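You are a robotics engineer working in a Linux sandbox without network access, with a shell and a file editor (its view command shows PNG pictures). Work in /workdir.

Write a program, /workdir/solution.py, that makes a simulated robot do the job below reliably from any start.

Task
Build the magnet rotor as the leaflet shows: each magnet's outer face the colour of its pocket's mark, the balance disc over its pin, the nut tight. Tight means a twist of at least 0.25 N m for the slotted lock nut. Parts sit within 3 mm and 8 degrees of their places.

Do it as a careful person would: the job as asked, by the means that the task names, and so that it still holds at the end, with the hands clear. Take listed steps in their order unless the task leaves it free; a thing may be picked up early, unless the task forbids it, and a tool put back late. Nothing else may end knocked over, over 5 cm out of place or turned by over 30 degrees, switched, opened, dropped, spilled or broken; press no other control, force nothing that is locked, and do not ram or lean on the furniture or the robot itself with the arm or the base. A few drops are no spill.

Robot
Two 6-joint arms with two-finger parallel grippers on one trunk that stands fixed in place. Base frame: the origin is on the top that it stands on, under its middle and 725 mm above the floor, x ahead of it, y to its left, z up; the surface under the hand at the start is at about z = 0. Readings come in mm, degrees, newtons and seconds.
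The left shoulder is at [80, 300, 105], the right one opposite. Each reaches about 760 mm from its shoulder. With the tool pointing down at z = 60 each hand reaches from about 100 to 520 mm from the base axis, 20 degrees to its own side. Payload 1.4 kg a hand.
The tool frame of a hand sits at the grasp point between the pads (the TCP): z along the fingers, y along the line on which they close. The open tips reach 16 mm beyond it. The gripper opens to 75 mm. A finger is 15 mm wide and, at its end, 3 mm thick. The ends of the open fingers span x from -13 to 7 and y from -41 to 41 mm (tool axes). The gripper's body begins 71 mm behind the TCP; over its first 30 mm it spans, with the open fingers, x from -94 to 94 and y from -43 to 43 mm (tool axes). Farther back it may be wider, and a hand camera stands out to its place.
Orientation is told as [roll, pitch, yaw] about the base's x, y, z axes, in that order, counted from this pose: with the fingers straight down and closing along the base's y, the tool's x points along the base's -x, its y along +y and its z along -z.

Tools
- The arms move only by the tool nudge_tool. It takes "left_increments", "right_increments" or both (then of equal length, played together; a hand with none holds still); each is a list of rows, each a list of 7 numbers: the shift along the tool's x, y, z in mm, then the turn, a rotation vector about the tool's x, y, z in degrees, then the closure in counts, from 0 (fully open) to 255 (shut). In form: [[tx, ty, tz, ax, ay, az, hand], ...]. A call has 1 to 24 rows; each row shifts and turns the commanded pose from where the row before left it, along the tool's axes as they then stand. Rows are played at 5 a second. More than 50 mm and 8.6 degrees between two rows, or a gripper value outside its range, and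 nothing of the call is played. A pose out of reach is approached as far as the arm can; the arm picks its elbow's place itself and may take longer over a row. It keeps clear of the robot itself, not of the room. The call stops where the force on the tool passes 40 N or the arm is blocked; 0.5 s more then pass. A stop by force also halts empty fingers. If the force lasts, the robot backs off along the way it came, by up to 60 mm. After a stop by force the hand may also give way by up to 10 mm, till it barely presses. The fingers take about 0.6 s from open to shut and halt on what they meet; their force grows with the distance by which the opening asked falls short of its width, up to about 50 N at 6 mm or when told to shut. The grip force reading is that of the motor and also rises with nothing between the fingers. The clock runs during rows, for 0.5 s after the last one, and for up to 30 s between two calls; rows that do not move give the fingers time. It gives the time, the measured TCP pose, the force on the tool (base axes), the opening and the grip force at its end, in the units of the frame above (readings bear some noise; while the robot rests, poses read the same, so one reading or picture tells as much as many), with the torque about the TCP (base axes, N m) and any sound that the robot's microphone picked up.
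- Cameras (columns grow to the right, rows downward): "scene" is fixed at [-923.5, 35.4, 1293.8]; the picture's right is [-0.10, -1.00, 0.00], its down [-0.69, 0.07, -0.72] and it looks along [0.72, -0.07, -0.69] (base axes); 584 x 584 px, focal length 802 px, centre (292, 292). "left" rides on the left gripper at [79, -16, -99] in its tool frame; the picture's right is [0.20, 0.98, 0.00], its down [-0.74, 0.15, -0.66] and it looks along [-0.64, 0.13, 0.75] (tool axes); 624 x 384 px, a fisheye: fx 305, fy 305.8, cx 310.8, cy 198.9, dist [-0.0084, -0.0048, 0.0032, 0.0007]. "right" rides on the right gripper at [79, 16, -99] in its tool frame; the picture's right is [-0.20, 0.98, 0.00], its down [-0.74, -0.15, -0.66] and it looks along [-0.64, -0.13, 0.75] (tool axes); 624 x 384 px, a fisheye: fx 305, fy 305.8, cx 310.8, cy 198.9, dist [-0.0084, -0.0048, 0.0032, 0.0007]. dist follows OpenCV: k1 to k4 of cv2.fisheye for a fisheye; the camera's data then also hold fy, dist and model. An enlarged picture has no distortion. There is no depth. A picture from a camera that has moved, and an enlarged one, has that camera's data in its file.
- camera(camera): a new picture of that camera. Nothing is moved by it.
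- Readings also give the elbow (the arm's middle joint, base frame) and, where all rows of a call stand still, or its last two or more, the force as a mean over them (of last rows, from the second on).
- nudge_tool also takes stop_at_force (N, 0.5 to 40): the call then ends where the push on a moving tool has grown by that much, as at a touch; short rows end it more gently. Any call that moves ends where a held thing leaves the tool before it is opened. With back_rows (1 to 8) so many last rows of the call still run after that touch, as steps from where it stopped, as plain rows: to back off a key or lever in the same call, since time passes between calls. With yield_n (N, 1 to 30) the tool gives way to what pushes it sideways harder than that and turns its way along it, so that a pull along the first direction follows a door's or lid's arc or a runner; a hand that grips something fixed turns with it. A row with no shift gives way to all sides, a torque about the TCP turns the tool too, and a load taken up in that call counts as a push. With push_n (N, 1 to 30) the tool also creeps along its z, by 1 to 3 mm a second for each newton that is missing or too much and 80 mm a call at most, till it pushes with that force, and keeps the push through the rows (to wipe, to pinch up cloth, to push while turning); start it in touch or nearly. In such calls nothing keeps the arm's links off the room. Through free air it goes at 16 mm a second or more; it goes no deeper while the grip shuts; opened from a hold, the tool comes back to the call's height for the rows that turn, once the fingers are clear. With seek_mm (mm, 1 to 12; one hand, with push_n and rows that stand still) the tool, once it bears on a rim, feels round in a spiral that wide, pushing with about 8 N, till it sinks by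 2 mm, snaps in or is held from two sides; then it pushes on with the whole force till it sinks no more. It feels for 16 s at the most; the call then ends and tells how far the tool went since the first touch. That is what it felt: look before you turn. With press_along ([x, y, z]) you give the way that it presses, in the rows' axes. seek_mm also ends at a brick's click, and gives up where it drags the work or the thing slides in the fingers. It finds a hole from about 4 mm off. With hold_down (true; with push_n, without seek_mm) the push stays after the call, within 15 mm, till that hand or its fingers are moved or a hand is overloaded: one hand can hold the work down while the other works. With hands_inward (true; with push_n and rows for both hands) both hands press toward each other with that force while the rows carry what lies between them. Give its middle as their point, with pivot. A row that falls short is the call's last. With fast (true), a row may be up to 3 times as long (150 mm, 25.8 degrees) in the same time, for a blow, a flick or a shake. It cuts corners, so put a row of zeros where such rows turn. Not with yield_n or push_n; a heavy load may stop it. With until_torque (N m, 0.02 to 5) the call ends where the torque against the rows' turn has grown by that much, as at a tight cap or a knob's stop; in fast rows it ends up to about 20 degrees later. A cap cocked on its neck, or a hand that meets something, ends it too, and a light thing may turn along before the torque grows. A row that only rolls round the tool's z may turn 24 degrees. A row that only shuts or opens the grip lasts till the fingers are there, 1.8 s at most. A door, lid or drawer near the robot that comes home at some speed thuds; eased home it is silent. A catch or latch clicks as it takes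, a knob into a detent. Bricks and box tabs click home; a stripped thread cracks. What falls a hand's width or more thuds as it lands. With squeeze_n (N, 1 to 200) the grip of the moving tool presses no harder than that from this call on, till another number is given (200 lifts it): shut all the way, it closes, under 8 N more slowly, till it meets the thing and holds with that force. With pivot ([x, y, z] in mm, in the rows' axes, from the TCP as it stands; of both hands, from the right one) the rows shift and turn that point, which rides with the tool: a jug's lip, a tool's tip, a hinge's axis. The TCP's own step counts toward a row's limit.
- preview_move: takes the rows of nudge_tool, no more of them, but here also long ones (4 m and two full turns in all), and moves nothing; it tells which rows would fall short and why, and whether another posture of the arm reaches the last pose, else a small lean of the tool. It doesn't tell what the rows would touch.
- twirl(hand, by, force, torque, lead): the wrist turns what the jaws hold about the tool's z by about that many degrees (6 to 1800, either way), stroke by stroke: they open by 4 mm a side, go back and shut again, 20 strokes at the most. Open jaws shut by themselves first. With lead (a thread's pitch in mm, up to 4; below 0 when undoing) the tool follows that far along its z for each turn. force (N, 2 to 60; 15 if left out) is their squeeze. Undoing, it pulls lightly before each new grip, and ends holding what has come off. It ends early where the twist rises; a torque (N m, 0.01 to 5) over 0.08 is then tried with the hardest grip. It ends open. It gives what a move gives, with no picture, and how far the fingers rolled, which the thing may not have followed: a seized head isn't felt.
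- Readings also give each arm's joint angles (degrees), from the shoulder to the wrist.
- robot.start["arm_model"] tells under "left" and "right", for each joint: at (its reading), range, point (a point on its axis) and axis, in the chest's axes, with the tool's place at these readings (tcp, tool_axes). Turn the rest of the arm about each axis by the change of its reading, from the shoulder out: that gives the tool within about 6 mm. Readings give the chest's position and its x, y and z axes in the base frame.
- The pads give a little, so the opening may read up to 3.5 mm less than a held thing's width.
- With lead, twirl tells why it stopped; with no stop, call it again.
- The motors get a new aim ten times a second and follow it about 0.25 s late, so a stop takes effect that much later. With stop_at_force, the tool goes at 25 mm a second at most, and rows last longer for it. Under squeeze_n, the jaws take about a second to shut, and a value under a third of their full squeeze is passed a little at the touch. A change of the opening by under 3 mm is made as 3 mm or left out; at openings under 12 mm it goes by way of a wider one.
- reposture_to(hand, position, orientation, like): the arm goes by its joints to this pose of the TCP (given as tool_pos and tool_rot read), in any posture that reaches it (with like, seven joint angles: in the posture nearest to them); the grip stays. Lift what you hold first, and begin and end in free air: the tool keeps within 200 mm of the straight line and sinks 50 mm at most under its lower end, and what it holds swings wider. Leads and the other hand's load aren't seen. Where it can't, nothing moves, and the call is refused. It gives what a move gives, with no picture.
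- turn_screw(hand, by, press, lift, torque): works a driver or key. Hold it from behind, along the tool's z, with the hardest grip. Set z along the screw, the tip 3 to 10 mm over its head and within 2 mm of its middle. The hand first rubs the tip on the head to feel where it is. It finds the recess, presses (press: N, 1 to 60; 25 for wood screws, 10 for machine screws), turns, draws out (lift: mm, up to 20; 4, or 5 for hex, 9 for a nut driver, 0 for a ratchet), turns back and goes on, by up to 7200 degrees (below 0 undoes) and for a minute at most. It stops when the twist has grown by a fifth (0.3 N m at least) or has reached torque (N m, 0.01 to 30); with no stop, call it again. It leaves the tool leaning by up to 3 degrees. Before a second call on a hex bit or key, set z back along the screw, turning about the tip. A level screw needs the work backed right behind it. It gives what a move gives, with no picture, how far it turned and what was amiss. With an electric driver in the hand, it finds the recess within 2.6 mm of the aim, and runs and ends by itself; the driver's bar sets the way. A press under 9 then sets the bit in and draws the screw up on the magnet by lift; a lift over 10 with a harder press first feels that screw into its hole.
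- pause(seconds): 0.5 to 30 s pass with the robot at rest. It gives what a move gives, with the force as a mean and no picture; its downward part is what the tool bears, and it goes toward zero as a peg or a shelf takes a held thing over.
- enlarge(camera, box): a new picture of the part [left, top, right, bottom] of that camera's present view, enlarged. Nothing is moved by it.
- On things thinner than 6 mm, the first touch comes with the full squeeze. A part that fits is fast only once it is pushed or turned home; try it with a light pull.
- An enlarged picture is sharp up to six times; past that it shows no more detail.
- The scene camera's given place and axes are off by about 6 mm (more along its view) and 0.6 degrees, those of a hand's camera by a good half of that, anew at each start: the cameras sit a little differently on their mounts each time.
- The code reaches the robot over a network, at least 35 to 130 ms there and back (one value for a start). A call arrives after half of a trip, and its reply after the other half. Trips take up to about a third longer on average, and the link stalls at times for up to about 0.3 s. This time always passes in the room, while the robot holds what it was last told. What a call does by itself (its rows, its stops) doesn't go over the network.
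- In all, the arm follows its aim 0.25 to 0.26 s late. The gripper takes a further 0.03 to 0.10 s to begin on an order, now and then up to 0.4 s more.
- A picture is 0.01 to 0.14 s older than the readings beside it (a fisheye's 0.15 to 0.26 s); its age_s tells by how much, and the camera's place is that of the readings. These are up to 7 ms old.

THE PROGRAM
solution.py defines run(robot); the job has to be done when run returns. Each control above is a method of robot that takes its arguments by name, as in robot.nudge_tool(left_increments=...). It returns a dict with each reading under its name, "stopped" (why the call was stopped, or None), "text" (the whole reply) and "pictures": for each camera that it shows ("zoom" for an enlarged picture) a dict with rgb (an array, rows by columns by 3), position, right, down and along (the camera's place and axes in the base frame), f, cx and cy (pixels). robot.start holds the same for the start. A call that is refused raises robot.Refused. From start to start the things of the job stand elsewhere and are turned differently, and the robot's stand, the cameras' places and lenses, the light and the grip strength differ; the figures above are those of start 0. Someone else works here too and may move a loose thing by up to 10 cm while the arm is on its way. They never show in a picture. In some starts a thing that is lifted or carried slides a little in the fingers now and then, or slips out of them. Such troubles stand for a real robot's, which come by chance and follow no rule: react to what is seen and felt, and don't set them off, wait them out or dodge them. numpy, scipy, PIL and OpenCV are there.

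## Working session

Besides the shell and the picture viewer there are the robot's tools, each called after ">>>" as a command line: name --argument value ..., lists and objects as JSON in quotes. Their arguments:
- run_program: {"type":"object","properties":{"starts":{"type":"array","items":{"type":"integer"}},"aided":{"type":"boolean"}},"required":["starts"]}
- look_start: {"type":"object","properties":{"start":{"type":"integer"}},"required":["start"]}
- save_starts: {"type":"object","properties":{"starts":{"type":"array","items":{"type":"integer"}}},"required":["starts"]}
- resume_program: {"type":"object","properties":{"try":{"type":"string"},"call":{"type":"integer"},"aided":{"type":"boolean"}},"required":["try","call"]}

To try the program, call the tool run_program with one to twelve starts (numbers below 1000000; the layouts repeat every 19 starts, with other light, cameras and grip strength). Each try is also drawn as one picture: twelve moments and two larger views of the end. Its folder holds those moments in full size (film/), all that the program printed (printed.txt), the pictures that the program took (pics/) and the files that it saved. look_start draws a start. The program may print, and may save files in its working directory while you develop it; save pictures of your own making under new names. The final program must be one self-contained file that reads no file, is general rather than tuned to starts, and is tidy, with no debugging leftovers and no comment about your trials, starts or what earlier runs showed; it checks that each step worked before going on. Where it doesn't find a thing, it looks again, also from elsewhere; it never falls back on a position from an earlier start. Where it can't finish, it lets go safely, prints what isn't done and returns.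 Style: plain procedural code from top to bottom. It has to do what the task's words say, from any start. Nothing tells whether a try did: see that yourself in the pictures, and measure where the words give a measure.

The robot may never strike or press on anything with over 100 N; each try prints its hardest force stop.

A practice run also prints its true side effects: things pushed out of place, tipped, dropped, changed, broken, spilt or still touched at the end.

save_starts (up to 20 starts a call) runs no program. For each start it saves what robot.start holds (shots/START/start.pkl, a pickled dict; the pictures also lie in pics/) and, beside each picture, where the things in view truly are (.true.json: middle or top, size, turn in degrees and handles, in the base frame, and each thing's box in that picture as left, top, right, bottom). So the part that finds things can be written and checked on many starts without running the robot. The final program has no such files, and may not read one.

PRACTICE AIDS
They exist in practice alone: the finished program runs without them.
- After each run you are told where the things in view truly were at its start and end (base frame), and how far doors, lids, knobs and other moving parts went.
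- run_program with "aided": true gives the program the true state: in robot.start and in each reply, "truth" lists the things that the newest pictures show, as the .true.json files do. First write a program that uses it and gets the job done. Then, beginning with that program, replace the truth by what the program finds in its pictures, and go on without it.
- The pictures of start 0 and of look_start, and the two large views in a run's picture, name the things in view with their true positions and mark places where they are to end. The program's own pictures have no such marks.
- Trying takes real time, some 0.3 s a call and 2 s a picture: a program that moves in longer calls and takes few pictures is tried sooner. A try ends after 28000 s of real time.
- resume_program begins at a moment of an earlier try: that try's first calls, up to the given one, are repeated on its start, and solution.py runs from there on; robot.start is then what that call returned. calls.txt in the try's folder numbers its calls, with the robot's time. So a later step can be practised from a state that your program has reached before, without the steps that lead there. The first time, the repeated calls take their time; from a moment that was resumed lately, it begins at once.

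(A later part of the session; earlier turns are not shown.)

>>> run_program --starts '[500,501,502,503,504,505,506,507,508,509,510,511]' --aided false

```text
start 500: the program ran to its end; ended at 791 s after 477 calls; force stops 0; side effects: none; picture: runs/044_start500/film.png
truly, at the start (base frame, mm): rotor magnet middle [118.0, -29.0, 27.0], turned -74.0 degrees; rotor magnet middle [180.0, -12.0, 27.0], turned 106.0 degrees; rotor magnet middle [131.0, -75.0, 27.0], turned -74.0 degrees; rotor magnet middle [193.0, -58.0, 27.0], turned -74.0 degrees; rotor magnet middle [392.0, -306.0, 27.0], turned 116.0 degrees; rotor magnet middle [449.0, -277.0, 27.0], turned -64.0 degrees; rotor magnet middle [414.0, -349.0, 27.0], turned -64.0 degrees; rotor magnet middle [471.0, -320.0, 27.0], turned 116.0 degrees; balance disc middle [150.0, 173.0, 9.0], turned 43.0 degrees; slotted lock nut middle [490.0, -414.0, 7.0], turned 98.0 degrees; magnet holder middle [431.0, -313.0, 10.0], turned -64.0 degrees; rotor core middle [297.0, -198.0, 84.0], turned -45.0 degrees; leaflet middle [444.0, -16.0, 133.0], turned -36.0 degrees; magnet holder middle [156.0, -43.0, 10.0], turned -74.0 degrees
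truly, at the end (base frame, mm): rotor magnet middle [264.0, -228.0, 76.0], turned -138.0 degrees; rotor magnet middle [268.0, -165.0, 76.0], turned 132.0 degrees; rotor magnet middle [330.0, -169.0, 76.0], turned 41.0 degrees; rotor magnet middle [326.0, -231.0, 76.0], turned -47.0 degrees; rotor magnet middle [341.0, -200.0, 76.0], turned 176.0 degrees; rotor magnet middle [253.0, -196.0, 76.0], turned -3.0 degrees; rotor magnet middle [299.0, -154.0, 76.0], turned -93.0 degrees; rotor magnet middle [295.0, -242.0, 76.0], turned 86.0 degrees; balance disc middle [297.0, -198.0, 108.0], turned -49.0 degrees; slotted lock nut middle [297.0, -198.0, 124.0], turned 123.0 degrees; rotor core middle [297.0, -198.0, 84.0], turned -48.0 degrees; magnet holder middle [431.0, -313.0, 10.0], turned -63.0 degrees
The rotor is built.

start 501: the program ran to its end; ended at 870 s after 518 calls; force stops 0; side effects: none; picture: runs/044_start501/film.png
truly, at the start (base frame, mm): rotor magnet middle [244.0, -7.0, 27.0], turned -107.0 degrees; rotor magnet middle [306.0, -26.0, 27.0], turned 73.0 degrees; rotor magnet middle [230.0, -53.0, 27.0], turned -107.0 degrees; rotor magnet middle [292.0, -72.0, 27.0], turned -107.0 degrees; rotor magnet middle [208.0, -327.0, 27.0], turned 76.0 degrees; rotor magnet middle [270.0, -342.0, 27.0], turned -104.0 degrees; rotor magnet middle [197.0, -374.0, 27.0], turned -104.0 degrees; rotor magnet middle [259.0, -389.0, 27.0], turned 76.0 degrees; balance disc middle [258.0, 204.0, 9.0], turned -57.0 degrees; slotted lock nut middle [137.0, -252.0, 7.0], turned 103.0 degrees; rotor core middle [270.0, -200.0, 84.0], turned -90.0 degrees; magnet holder middle [233.0, -358.0, 10.0], turned -104.0 degrees; leaflet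 middle [547.0, -126.0, 133.0], turned -97.0 degrees; magnet holder middle [268.0, -39.0, 10.0], turned -107.0 degrees; oil seal middle [571.0, -654.0, 8.0], turned 24.0 degrees
truly, at the end (base frame, mm): rotor magnet middle [268.0, -244.0, 76.0], turned -93.0 degrees; rotor magnet middle [314.0, -202.0, 76.0], turned -3.0 degrees; rotor magnet middle [300.0, -232.0, 76.0], turned 132.0 degrees; rotor magnet middle [272.0, -156.0, 76.0], turned 87.0 degrees; rotor magnet middle [303.0, -170.0, 76.0], turned -138.0 degrees; balance disc middle [270.0, -200.0, 108.0], turned -93.0 degrees; slotted lock nut middle [270.0, -200.0, 124.0], turned -50.0 degrees; magnet holder middle [233.0, -358.0, 10.0], turned -104.0 degrees; rotor core middle [270.0, -200.0, 84.0], turned -93.0 degrees
Setback: the magnet slipped out of the fingers.
The rotor is built.

start 502: the program ran to its end; ended at 830 s after 501 calls; force stops 0; side effects: none; picture: runs/044_start502/film.png
truly, at the start (base frame, mm): rotor magnet middle [211.0, 19.0, 27.0], turned -49.0 degrees; rotor magnet middle [259.0, 60.0, 27.0], turned 131.0 degrees; rotor magnet middle [290.0, 24.0, 27.0], turned -49.0 degrees; rotor magnet middle [334.0, -329.0, 27.0], turned 125.0 degrees; rotor magnet middle [387.0, -292.0, 27.0], turned -55.0 degrees; rotor magnet middle [362.0, -368.0, 27.0], turned -55.0 degrees; rotor magnet middle [414.0, -332.0, 27.0], turned 125.0 degrees; balance disc middle [185.0, 200.0, 9.0], turned 144.0 degrees; slotted lock nut middle [588.0, -296.0, 7.0], turned -164.0 degrees; magnet holder middle [374.0, -330.0, 10.0], turned -55.0 degrees; rotor core middle [332.0, -163.0, 84.0], turned -45.0 degrees; leaflet middle [531.0, 121.0, 133.0], turned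 -41.0 degrees; magnet holder middle [250.0, 21.0, 10.0], turned -49.0 degrees
truly, at the end (base frame, mm): rotor magnet middle [365.0, -133.0, 76.0], turned 42.0 degrees; rotor magnet middle [303.0, -130.0, 76.0], turned 132.0 degrees; rotor magnet middle [288.0, -161.0, 76.0], turned -3.0 degrees; rotor magnet middle [362.0, -195.0, 76.0], turned -48.0 degrees; rotor magnet middle [330.0, -207.0, 76.0], turned 86.0 degrees; rotor magnet middle [334.0, -119.0, 76.0], turned -93.0 degrees; rotor magnet middle [376.0, -165.0, 76.0], turned 178.0 degrees; rotor magnet middle [299.0, -192.0, 76.0], turned -138.0 degrees; balance disc middle [332.0, -163.0, 108.0], turned -49.0 degrees; slotted lock nut middle [332.0, -163.0, 124.0], turned -137.0 degrees; magnet holder middle [374.0, -330.0, 10.0], turned -55.0 degrees; rotor core middle [332.0, -163.0, 84.0], turned -48.0 degrees
The rotor is built.

start 503: the program ran to its end; ended at 735 s after 469 calls; force stops 0; side effects: none; picture: runs/044_start503/film.png
truly, at the start (base frame, mm): rotor magnet middle [195.0, -69.0, 27.0], turned -39.0 degrees; rotor magnet middle [235.0, -20.0, 27.0], turned 141.0 degrees; rotor magnet middle [232.0, -100.0, 27.0], turned -39.0 degrees; rotor magnet middle [272.0, -50.0, 27.0], turned -39.0 degrees; rotor magnet middle [498.0, -167.0, 27.0], turned 112.0 degrees; rotor magnet middle [557.0, -143.0, 27.0], turned -68.0 degrees; rotor magnet middle [516.0, -212.0, 27.0], turned -68.0 degrees; rotor magnet middle [575.0, -188.0, 27.0], turned 112.0 degrees; balance disc middle [153.0, 69.0, 9.0], turned 61.0 degrees; slotted lock nut middle [519.0, -348.0, 7.0], turned 119.0 degrees; rotor core middle [332.0, -163.0, 84.0], turned -45.0 degrees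; magnet holder middle [537.0, -178.0, 10.0], turned -68.0 degrees; magnet holder middle [234.0, -60.0, 10.0], turned -39.0 degrees; leaflet middle [607.0, 70.0, 133.0], turned -46.0 degrees
truly, at the end (base frame, mm): rotor magnet middle [365.0, -133.0, 76.0], turned 42.0 degrees; rotor magnet middle [288.0, -161.0, 76.0], turned -3.0 degrees; rotor magnet middle [330.0, -207.0, 76.0], turned 87.0 degrees; rotor magnet middle [300.0, -192.0, 76.0], turned -137.0 degrees; rotor magnet middle [302.0, -130.0, 76.0], turned 132.0 degrees; rotor magnet middle [334.0, -119.0, 76.0], turned -93.0 degrees; rotor magnet middle [362.0, -195.0, 76.0], turned -48.0 degrees; rotor magnet middle [376.0, -165.0, 76.0], turned 177.0 degrees; balance disc middle [332.0, -163.0, 108.0], turned -48.0 degrees; slotted lock nut middle [332.0, -163.0, 124.0], turned 146.0 degrees; rotor core middle [332.0, -163.0, 84.0], turned -48.0 degrees
The rotor is built.

start 504: the program ran to its end; ended at 867 s after 541 calls; force stops 0; side effects: none; picture: runs/044_start504/film.png
truly, at the start (base frame, mm): rotor magnet middle [255.0, -8.0, 27.0], turned -41.0 degrees; rotor magnet middle [297.0, 41.0, 27.0], turned 139.0 degrees; rotor magnet middle [291.0, -39.0, 27.0], turned -41.0 degrees; rotor magnet middle [333.0, 9.0, 27.0], turned -41.0 degrees; rotor magnet middle [482.0, -219.0, 27.0], turned 109.0 degrees; rotor magnet middle [542.0, -198.0, 27.0], turned -71.0 degrees; rotor magnet middle [498.0, -264.0, 27.0], turned -71.0 degrees; rotor magnet middle [558.0, -243.0, 27.0], turned 109.0 degrees; balance disc middle [44.0, 138.0, 9.0], turned -29.0 degrees; slotted lock nut middle [250.0, -291.0, 7.0], turned -13.0 degrees; rotor core middle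 [332.0, -163.0, 84.0], turned -45.0 degrees; magnet holder middle [520.0, -231.0, 10.0], turned -71.0 degrees; magnet holder middle [294.0, 1.0, 10.0], turned -41.0 degrees; leaflet middle [519.0, 61.0, 133.0], turned -49.0 degrees
truly, at the end (base frame, mm): rotor magnet middle [365.0, -133.0, 76.0], turned 42.0 degrees; rotor magnet middle [303.0, -130.0, 76.0], turned 132.0 degrees; rotor magnet middle [362.0, -195.0, 76.0], turned -48.0 degrees; rotor magnet middle [330.0, -207.0, 76.0], turned 88.0 degrees; rotor magnet middle [299.0, -193.0, 76.0], turned -138.0 degrees; rotor magnet middle [335.0, -119.0, 76.0], turned -92.0 degrees; rotor magnet middle [288.0, -161.0, 76.0], turned -3.0 degrees; rotor magnet middle [376.0, -165.0, 76.0], turned 177.0 degrees; balance disc middle [332.0, -163.0, 108.0], turned -48.0 degrees; slotted lock nut middle [332.0, -163.0, 124.0], turned 13.0 degrees; rotor core middle [332.0, -163.0, 84.0], turned -48.0 degrees
Setback: the balance disc slipped out of the fingers.
Setback: the balance disc lies otherwise than thought.
The rotor is built.

start 505: the program ran to its end; ended at 862 s after 519 calls; force stops 0; side effects: none; picture: runs/044_start505/film.png
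truly, at the start (base frame, mm): rotor magnet middle [200.0, 4.0, 27.0], turned -20.0 degrees; rotor magnet middle [223.0, 64.0, 27.0], turned 160.0 degrees; rotor magnet middle [245.0, -13.0, 27.0], turned -20.0 degrees; rotor magnet middle [268.0, 47.0, 27.0], turned -20.0 degrees; rotor magnet middle [383.0, -333.0, 27.0], turned 102.0 degrees; rotor magnet middle [445.0, -320.0, 27.0], turned -78.0 degrees; rotor magnet middle [393.0, -380.0, 27.0], turned -78.0 degrees; rotor magnet middle [455.0, -367.0, 27.0], turned 102.0 degrees; balance disc middle [155.0, 195.0, 9.0], turned 161.0 degrees; slotted lock nut middle [442.0, -123.0, 7.0], turned -108.0 degrees; magnet holder middle [419.0, -350.0, 10.0], turned -78.0 degrees; rotor core middle [332.0, -163.0, 84.0], turned -45.0 degrees; leaflet middle [496.0, 94.0, 133.0], turned -33.0 degrees; magnet holder middle [234.0, 25.0, 10.0], turned -20.0 degrees
truly, at the end (base frame, mm): rotor magnet middle [365.0, -133.0, 76.0], turned 43.0 degrees; rotor magnet middle [303.0, -130.0, 76.0], turned 132.0 degrees; rotor magnet middle [335.0, -119.0, 76.0], turned -93.0 degrees; rotor magnet middle [330.0, -207.0, 76.0], turned 87.0 degrees; rotor magnet middle [299.0, -192.0, 76.0], turned -138.0 degrees; rotor magnet middle [362.0, -195.0, 76.0], turned -48.0 degrees; balance disc middle [332.0, -163.0, 108.0], turned -47.0 degrees; slotted lock nut middle [332.0, -163.0, 124.0], turned -145.0 degrees; rotor core middle [332.0, -163.0, 84.0], turned -48.0 degrees; magnet holder middle [419.0, -350.0, 10.0], turned -78.0 degrees
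Setback: the lock nut is not where it was.
The rotor is built.

start 506: the program ran to its end; ended at 797 s after 464 calls; force stops 0; side effects: none; picture: runs/044_start506/film.png
truly, at the start (base frame, mm): rotor magnet middle [285.0, -121.0, 27.0], turned -41.0 degrees; rotor magnet middle [327.0, -72.0, 27.0], turned 139.0 degrees; rotor magnet middle [321.0, -152.0, 27.0], turned -41.0 degrees; rotor magnet middle [363.0, -104.0, 27.0], turned -41.0 degrees; rotor magnet middle [443.0, -402.0, 27.0], turned 130.0 degrees; rotor magnet middle [492.0, -360.0, 27.0], turned -50.0 degrees; rotor magnet middle [474.0, -438.0, 27.0], turned -50.0 degrees; rotor magnet middle [523.0, -397.0, 27.0], turned 130.0 degrees; balance disc middle [189.0, -7.0, 9.0], turned -151.0 degrees; slotted lock nut middle [662.0, -212.0, 7.0], turned -69.0 degrees; rotor core middle [403.0, -233.0, 84.0], turned -45.0 degrees; magnet holder middle [483.0, -399.0, 10.0], turned -50.0 degrees; magnet holder middle [324.0, -112.0, 10.0], turned -41.0 degrees; leaflet middle [513.0, 54.0, 133.0], turned -54.0 degrees
truly, at the end (base frame, mm): rotor magnet middle [447.0, -236.0, 76.0], turned 177.0 degrees; rotor magnet middle [373.0, -200.0, 76.0], turned 132.0 degrees; rotor magnet middle [432.0, -266.0, 76.0], turned -48.0 degrees; rotor magnet middle [371.0, -263.0, 76.0], turned -138.0 degrees; rotor magnet middle [436.0, -204.0, 76.0], turned 43.0 degrees; rotor magnet middle [359.0, -231.0, 76.0], turned -3.0 degrees; rotor magnet middle [405.0, -190.0, 76.0], turned -93.0 degrees; rotor magnet middle [401.0, -277.0, 76.0], turned 87.0 degrees; balance disc middle [403.0, -234.0, 108.0], turned -49.0 degrees; slotted lock nut middle [403.0, -233.0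, 124.0], turned -39.0 degrees; rotor core middle [403.0, -233.0, 84.0], turned -48.0 degrees; magnet holder middle [483.0, -400.0, 10.0], turned -50.0 degrees
The rotor is built.

start 507: the program ran to its end; ended at 746 s after 470 calls; force stops 0; side effects: none; picture: runs/044_start507/film.png
truly, at the start (base frame, mm): rotor magnet middle [350.0, 373.0, 27.0], turned -103.0 degrees; rotor magnet middle [412.0, 359.0, 27.0], turned 77.0 degrees; rotor magnet middle [339.0, 327.0, 27.0], turned -103.0 degrees; rotor magnet middle [401.0, 312.0, 27.0], turned -103.0 degrees; rotor magnet middle [105.0, 127.0, 27.0], turned 66.0 degrees; rotor magnet middle [164.0, 102.0, 27.0], turned -114.0 degrees; rotor magnet middle [86.0, 83.0, 27.0], turned -114.0 degrees; rotor magnet middle [144.0, 58.0, 27.0], turned 66.0 degrees; balance disc middle [538.0, 450.0, 9.0], turned -35.0 degrees; slotted lock nut middle [379.0, 16.0, 7.0], turned -58.0 degrees; magnet holder middle [376.0, 343.0, 10.0], turned -103.0 degrees; rotor core middle [332.0, 163.0, 84.0], turned -135.0 degrees; oil seal middle [224.0, -371.0, 8.0], turned -21.0 degrees; oil seal middle [280.0, -427.0, 8.0], turned 62.0 degrees; oil seal middle [170.0, -425.0, 8.0], turned 145.0 degrees; rotor bench stock tray middle [198.0, -453.0, 23.0], turned -135.0 degrees
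truly, at the end (base frame, mm): rotor magnet middle [334.0, 207.0, 76.0], turned -93.0 degrees; rotor magnet middle [330.0, 119.0, 76.0], turned 87.0 degrees; rotor magnet middle [289.0, 165.0, 76.0], turned -3.0 degrees; rotor magnet middle [302.0, 195.0, 76.0], turned 132.0 degrees; rotor magnet middle [361.0, 130.0, 76.0], turned -49.0 degrees; rotor magnet middle [365.0, 192.0, 76.0], turned 42.0 degrees; rotor magnet middle [300.0, 133.0, 76.0], turned -138.0 degrees; rotor magnet middle [376.0, 161.0, 76.0], turned 176.0 degrees; balance disc middle [333.0, 163.0, 108.0], turned -140.0 degrees; slotted lock nut middle [332.0, 163.0, 124.0], turned -31.0 degrees; rotor bench stock tray middle [198.0, -453.0, 23.0], turned -135.0 degrees; oil seal middle [170.0, -425.0, 8.0], turned 145.0 degrees; oil seal middle [224.0, -371.0, 8.0], turned -21.0 degrees; oil seal middle [226.0, -480.0, 8.0], turned -132.0 degrees; oil seal middle [280.0, -427.0, 8.0], turned 62.0 degrees; oil seal middle [116.0, -478.0, 8.0], turned -49.0 degrees
The rotor is built.

start 508: the program ran to its end; ended at 949 s after 574 calls; force stops 0; side effects: none; picture: runs/044_start508/film.png
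truly, at the start (base frame, mm): rotor magnet middle [351.0, 408.0, 27.0], turned -133.0 degrees; rotor magnet middle [398.0, 365.0, 27.0], turned 47.0 degrees; rotor magnet middle [318.0, 373.0, 27.0], turned -133.0 degrees; rotor magnet middle [365.0, 330.0, 27.0], turned -133.0 degrees; rotor magnet middle [228.0, 38.0, 27.0], turned 39.0 degrees; rotor magnet middle [268.0, -12.0, 27.0], turned -141.0 degrees; rotor magnet middle [191.0, 8.0, 27.0], turned -141.0 degrees; rotor magnet middle [231.0, -42.0, 27.0], turned 39.0 degrees; balance disc middle [543.0, 480.0, 9.0], turned 62.0 degrees; slotted lock nut middle [79.0, -121.0, 7.0], turned 120.0 degrees; magnet holder middle [358.0, 369.0, 10.0], turned -133.0 degrees; rotor core middle [332.0, 163.0, 84.0], turned -135.0 degrees; oil seal middle [224.0, -371.0, 8.0], turned -21.0 degrees; oil seal middle [280.0, -427.0, 8.0], turned 62.0 degrees; magnet holder middle [229.0, -2.0, 10.0], turned -141.0 degrees; leaflet middle [586.0, 12.0, 133.0], turned -116.0 degrees
truly, at the end (base frame, mm): rotor magnet middle [288.0, 165.0, 76.0], turned -3.0 degrees; rotor magnet middle [376.0, 160.0, 76.0], turned 177.0 degrees; rotor magnet middle [303.0, 195.0, 76.0], turned 132.0 degrees; rotor magnet middle [330.0, 118.0, 76.0], turned 87.0 degrees; rotor magnet middle [335.0, 206.0, 76.0], turned -93.0 degrees; rotor magnet middle [300.0, 133.0, 76.0], turned -138.0 degrees; rotor magnet middle [365.0, 192.0, 76.0], turned 42.0 degrees; balance disc middle [332.0, 163.0, 108.0], turned -139.0 degrees; slotted lock nut middle [332.0, 163.0, 124.0], turned -180.0 degrees; rotor bench stock tray middle [198.0, -453.0, 23.0], turned -135.0 degrees; oil seal middle [170.0, -425.0, 8.0], turned 145.0 degrees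; oil seal middle [226.0, -480.0, 8.0], turned -132.0 degrees; oil seal middle [224.0, -371.0, 8.0], turned -21.0 degrees; oil seal middle [280.0, -427.0, 8.0], turned 62.0 degrees; oil seal middle [116.0, -478.0, 8.0], turned -49.0 degrees; oil seal middle [172.0, -534.0, 8.0], turned 34.0 degrees
Setback: the magnet slipped out of the fingers.
The rotor is built.

start 509: the program ran to its end; ended at 753 s after 482 calls; force stops 0; side effects: none; picture: runs/044_start509/film.png
truly, at the start (base frame, mm): rotor magnet middle [96.0, -86.0, 27.0], turned -31.0 degrees; rotor magnet middle [129.0, -31.0, 27.0], turned 149.0 degrees; rotor magnet middle [137.0, -111.0, 27.0], turned -31.0 degrees; rotor magnet middle [170.0, -56.0, 27.0], turned -31.0 degrees; rotor magnet middle [346.0, -328.0, 27.0], turned 163.0 degrees; rotor magnet middle [364.0, -267.0, 27.0], turned -17.0 degrees; rotor magnet middle [392.0, -342.0, 27.0], turned -17.0 degrees; rotor magnet middle [410.0, -281.0, 27.0], turned 163.0 degrees; balance disc middle [194.0, 165.0, 9.0], turned -107.0 degrees; slotted lock nut middle [523.0, -240.0, 7.0], turned -39.0 degrees; magnet holder middle [378.0, -305.0, 10.0], turned -17.0 degrees; rotor core middle [297.0, -127.0, 84.0], turned -45.0 degrees; leaflet middle [539.0, 87.0, 133.0], turned -43.0 degrees; magnet holder middle [133.0, -71.0, 10.0], turned -31.0 degrees
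truly, at the end (base frame, mm): rotor magnet middle [330.0, -98.0, 76.0], turned 43.0 degrees; rotor magnet middle [326.0, -161.0, 76.0], turned -48.0 degrees; rotor magnet middle [264.0, -157.0, 76.0], turned -137.0 degrees; rotor magnet middle [299.0, -84.0, 76.0], turned -93.0 degrees; rotor magnet middle [341.0, -130.0, 76.0], turned 176.0 degrees; rotor magnet middle [294.0, -171.0, 76.0], turned 87.0 degrees; rotor magnet middle [253.0, -125.0, 76.0], turned -3.0 degrees; rotor magnet middle [267.0, -95.0, 76.0], turned 133.0 degrees; balance disc middle [297.0, -128.0, 108.0], turned -49.0 degrees; slotted lock nut middle [297.0, -128.0, 124.0], turned -13.0 degrees; magnet holder middle [378.0, -305.0, 10.0], turned -17.0 degrees; rotor core middle [297.0, -128.0, 84.0], turned -48.0 degrees
The rotor is built.

start 510: the program ran to its end; ended at 946 s after 581 calls; force stops 0; side effects: none; picture: runs/044_start510/film.png
truly, at the start (base frame, mm): rotor magnet middle [267.0, -120.0, 27.0], turned -19.0 degrees; rotor magnet middle [288.0, -59.0, 27.0], turned 161.0 degrees; rotor magnet middle [313.0, -135.0, 27.0], turned -19.0 degrees; rotor magnet middle [334.0, -75.0, 27.0], turned -19.0 degrees; rotor magnet middle [498.0, -368.0, 27.0], turned 159.0 degrees; rotor magnet middle [521.0, -308.0, 27.0], turned -21.0 degrees; rotor magnet middle [543.0, -385.0, 27.0], turned -21.0 degrees; rotor magnet middle [566.0, -325.0, 27.0], turned 159.0 degrees; balance disc middle [191.0, 121.0, 9.0], turned -142.0 degrees; slotted lock nut middle [266.0, -394.0, 7.0], turned 150.0 degrees; rotor core middle [403.0, -233.0, 84.0], turned -45.0 degrees; magnet holder middle [532.0, -346.0, 10.0], turned -21.0 degrees; magnet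 holder middle [300.0, -97.0, 10.0], turned -19.0 degrees; leaflet middle [597.0, -7.0, 133.0], turned -62.0 degrees
truly, at the end (base frame, mm): rotor magnet middle [433.0, -266.0, 76.0], turned -48.0 degrees; rotor magnet middle [401.0, -278.0, 76.0], turned 86.0 degrees; rotor magnet middle [436.0, -204.0, 76.0], turned 42.0 degrees; rotor magnet middle [373.0, -201.0, 76.0], turned 132.0 degrees; rotor magnet middle [371.0, -263.0, 76.0], turned -138.0 degrees; rotor magnet middle [406.0, -189.0, 76.0], turned -92.0 degrees; rotor magnet middle [359.0, -231.0, 76.0], turned -3.0 degrees; rotor magnet middle [447.0, -236.0, 76.0], turned 177.0 degrees; balance disc middle [403.0, -234.0, 108.0], turned -48.0 degrees; slotted lock nut middle [403.0, -233.0, 124.0], turned 177.0 degrees; rotor core middle [403.0, -233.0, 84.0], turned -48.0 degrees
The rotor is built.

start 511: the program ran to its end; ended at 795 s after 481 calls; force stops 0; side effects: none; picture: runs/044_start511/film.png
truly, at the start (base frame, mm): rotor magnet middle [472.0, 304.0, 27.0], turned -108.0 degrees; rotor magnet middle [533.0, 284.0, 27.0], turned 72.0 degrees; rotor magnet middle [457.0, 258.0, 27.0], turned -108.0 degrees; rotor magnet middle [518.0, 238.0, 27.0], turned -108.0 degrees; rotor magnet middle [250.0, 42.0, 27.0], turned 36.0 degrees; rotor magnet middle [288.0, -10.0, 27.0], turned -144.0 degrees; rotor magnet middle [212.0, 13.0, 27.0], turned -144.0 degrees; rotor magnet middle [250.0, -38.0, 27.0], turned 36.0 degrees; balance disc middle [578.0, 456.0, 9.0], turned 79.0 degrees; slotted lock nut middle [103.0, -1.0, 7.0], turned -164.0 degrees; rotor core middle [332.0, 163.0, 84.0], turned -135.0 degrees; magnet holder middle [495.0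, 271.0, 10.0], turned -108.0 degrees; oil seal middle [224.0, -371.0, 8.0], turned -21.0 degrees; oil seal middle [280.0, -427.0, 8.0], turned 62.0 degrees; oil seal middle [170.0, -425.0, 8.0], turned 145.0 degrees; rotor bench stock tray middle [198.0, -453.0, 23.0], turned -135.0 degrees
truly, at the end (base frame, mm): rotor magnet middle [303.0, 195.0, 76.0], turned 131.0 degrees; rotor magnet middle [335.0, 207.0, 76.0], turned -92.0 degrees; rotor magnet middle [288.0, 165.0, 76.0], turned -3.0 degrees; rotor magnet middle [376.0, 160.0, 76.0], turned 178.0 degrees; rotor magnet middle [365.0, 192.0, 76.0], turned 42.0 degrees; rotor magnet middle [300.0, 133.0, 76.0], turned -138.0 degrees; rotor magnet middle [330.0, 118.0, 76.0], turned 87.0 degrees; rotor magnet middle [362.0, 130.0, 76.0], turned -48.0 degrees; balance disc middle [332.0, 163.0, 108.0], turned -138.0 degrees; slotted lock nut middle [332.0, 163.0, 124.0], turned -107.0 degrees; rotor bench stock tray middle [198.0, -453.0, 23.0], turned -135.0 degrees; oil seal middle [170.0, -425.0, 8.0], turned 145.0 degrees; oil seal middle [224.0, -371.0, 8.0], turned -21.0 degrees; oil seal middle [226.0, -480.0, 8.0], turned -132.0 degrees; oil seal middle [280.0, -427.0, 8.0], turned 62.0 degrees; oil seal middle [116.0, -478.0, 8.0], turned -49.0 degrees
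The rotor is built.
```

```bash
cd /workdir && sed -n '300,304p' runs/044_start501/calls.txt | cut -c1-260; ls runs/044_start501/pics | wc -l; ls runs/044_start501/pics | head -4; ls runs/044_start501
```

```text
300 473.4 s nudge_tool
301 474.4 s nudge_tool
302 475.4 s nudge_tool
303 476.4 s nudge_tool
304 477.3 s nudge_tool
204
000_left.json
000_left.png
000_right.json
000_right.png
calls.txt
film
film.png
pics
printed.txt
solution.py
```

```bash
cd /workdir && cat > pockets.py <<'E'
import sys,glob,cv2,numpy as np
def brass(f):
    h=cv2.cvtColor(cv2.imread(f),cv2.COLOR_BGR2HSV); H,S,V=h[...,0],h[...,1],h[...,2]
    n=h.shape; c=(slice(n[0]//4,3*n[0]//4),slice(n[1]//4,3*n[1]//4))
    return np.mean(((H>12)&(H<32)&(S>70)&(V>60))[c])
rows=[]
for d in sys.argv[2:]:
    fs=sorted(glob.glob(f'runs/{d}/pics/*_zoom.png'))
    first=next(i for i in range(int(len(fs)*0.5),len(fs)) if brass(fs[i])>0.15)
    row=[]
    for f in fs[first-2:first]:
        im=cv2.imread(f); s=420/max(im.shape[:2]); im=cv2.resize(im,None,fx=s,fy=s,interpolation=cv2.INTER_AREA)
        t=np.zeros((420,420,3),np.uint8); t[:im.shape[0],:im.shape[1]]=im
        cv2.putText(t,d[4:]+' '+f[-12:-9],(4,16),0,0.55,(0,255,255),2); row.append(t)
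    rows.append(np.vstack(row))
cv2.imwrite(sys.argv[1],np.hstack(rows))
E
python pockets.py tmp/pk.png 044_start501 044_start505 044_start508
```

```text
(no output)
```

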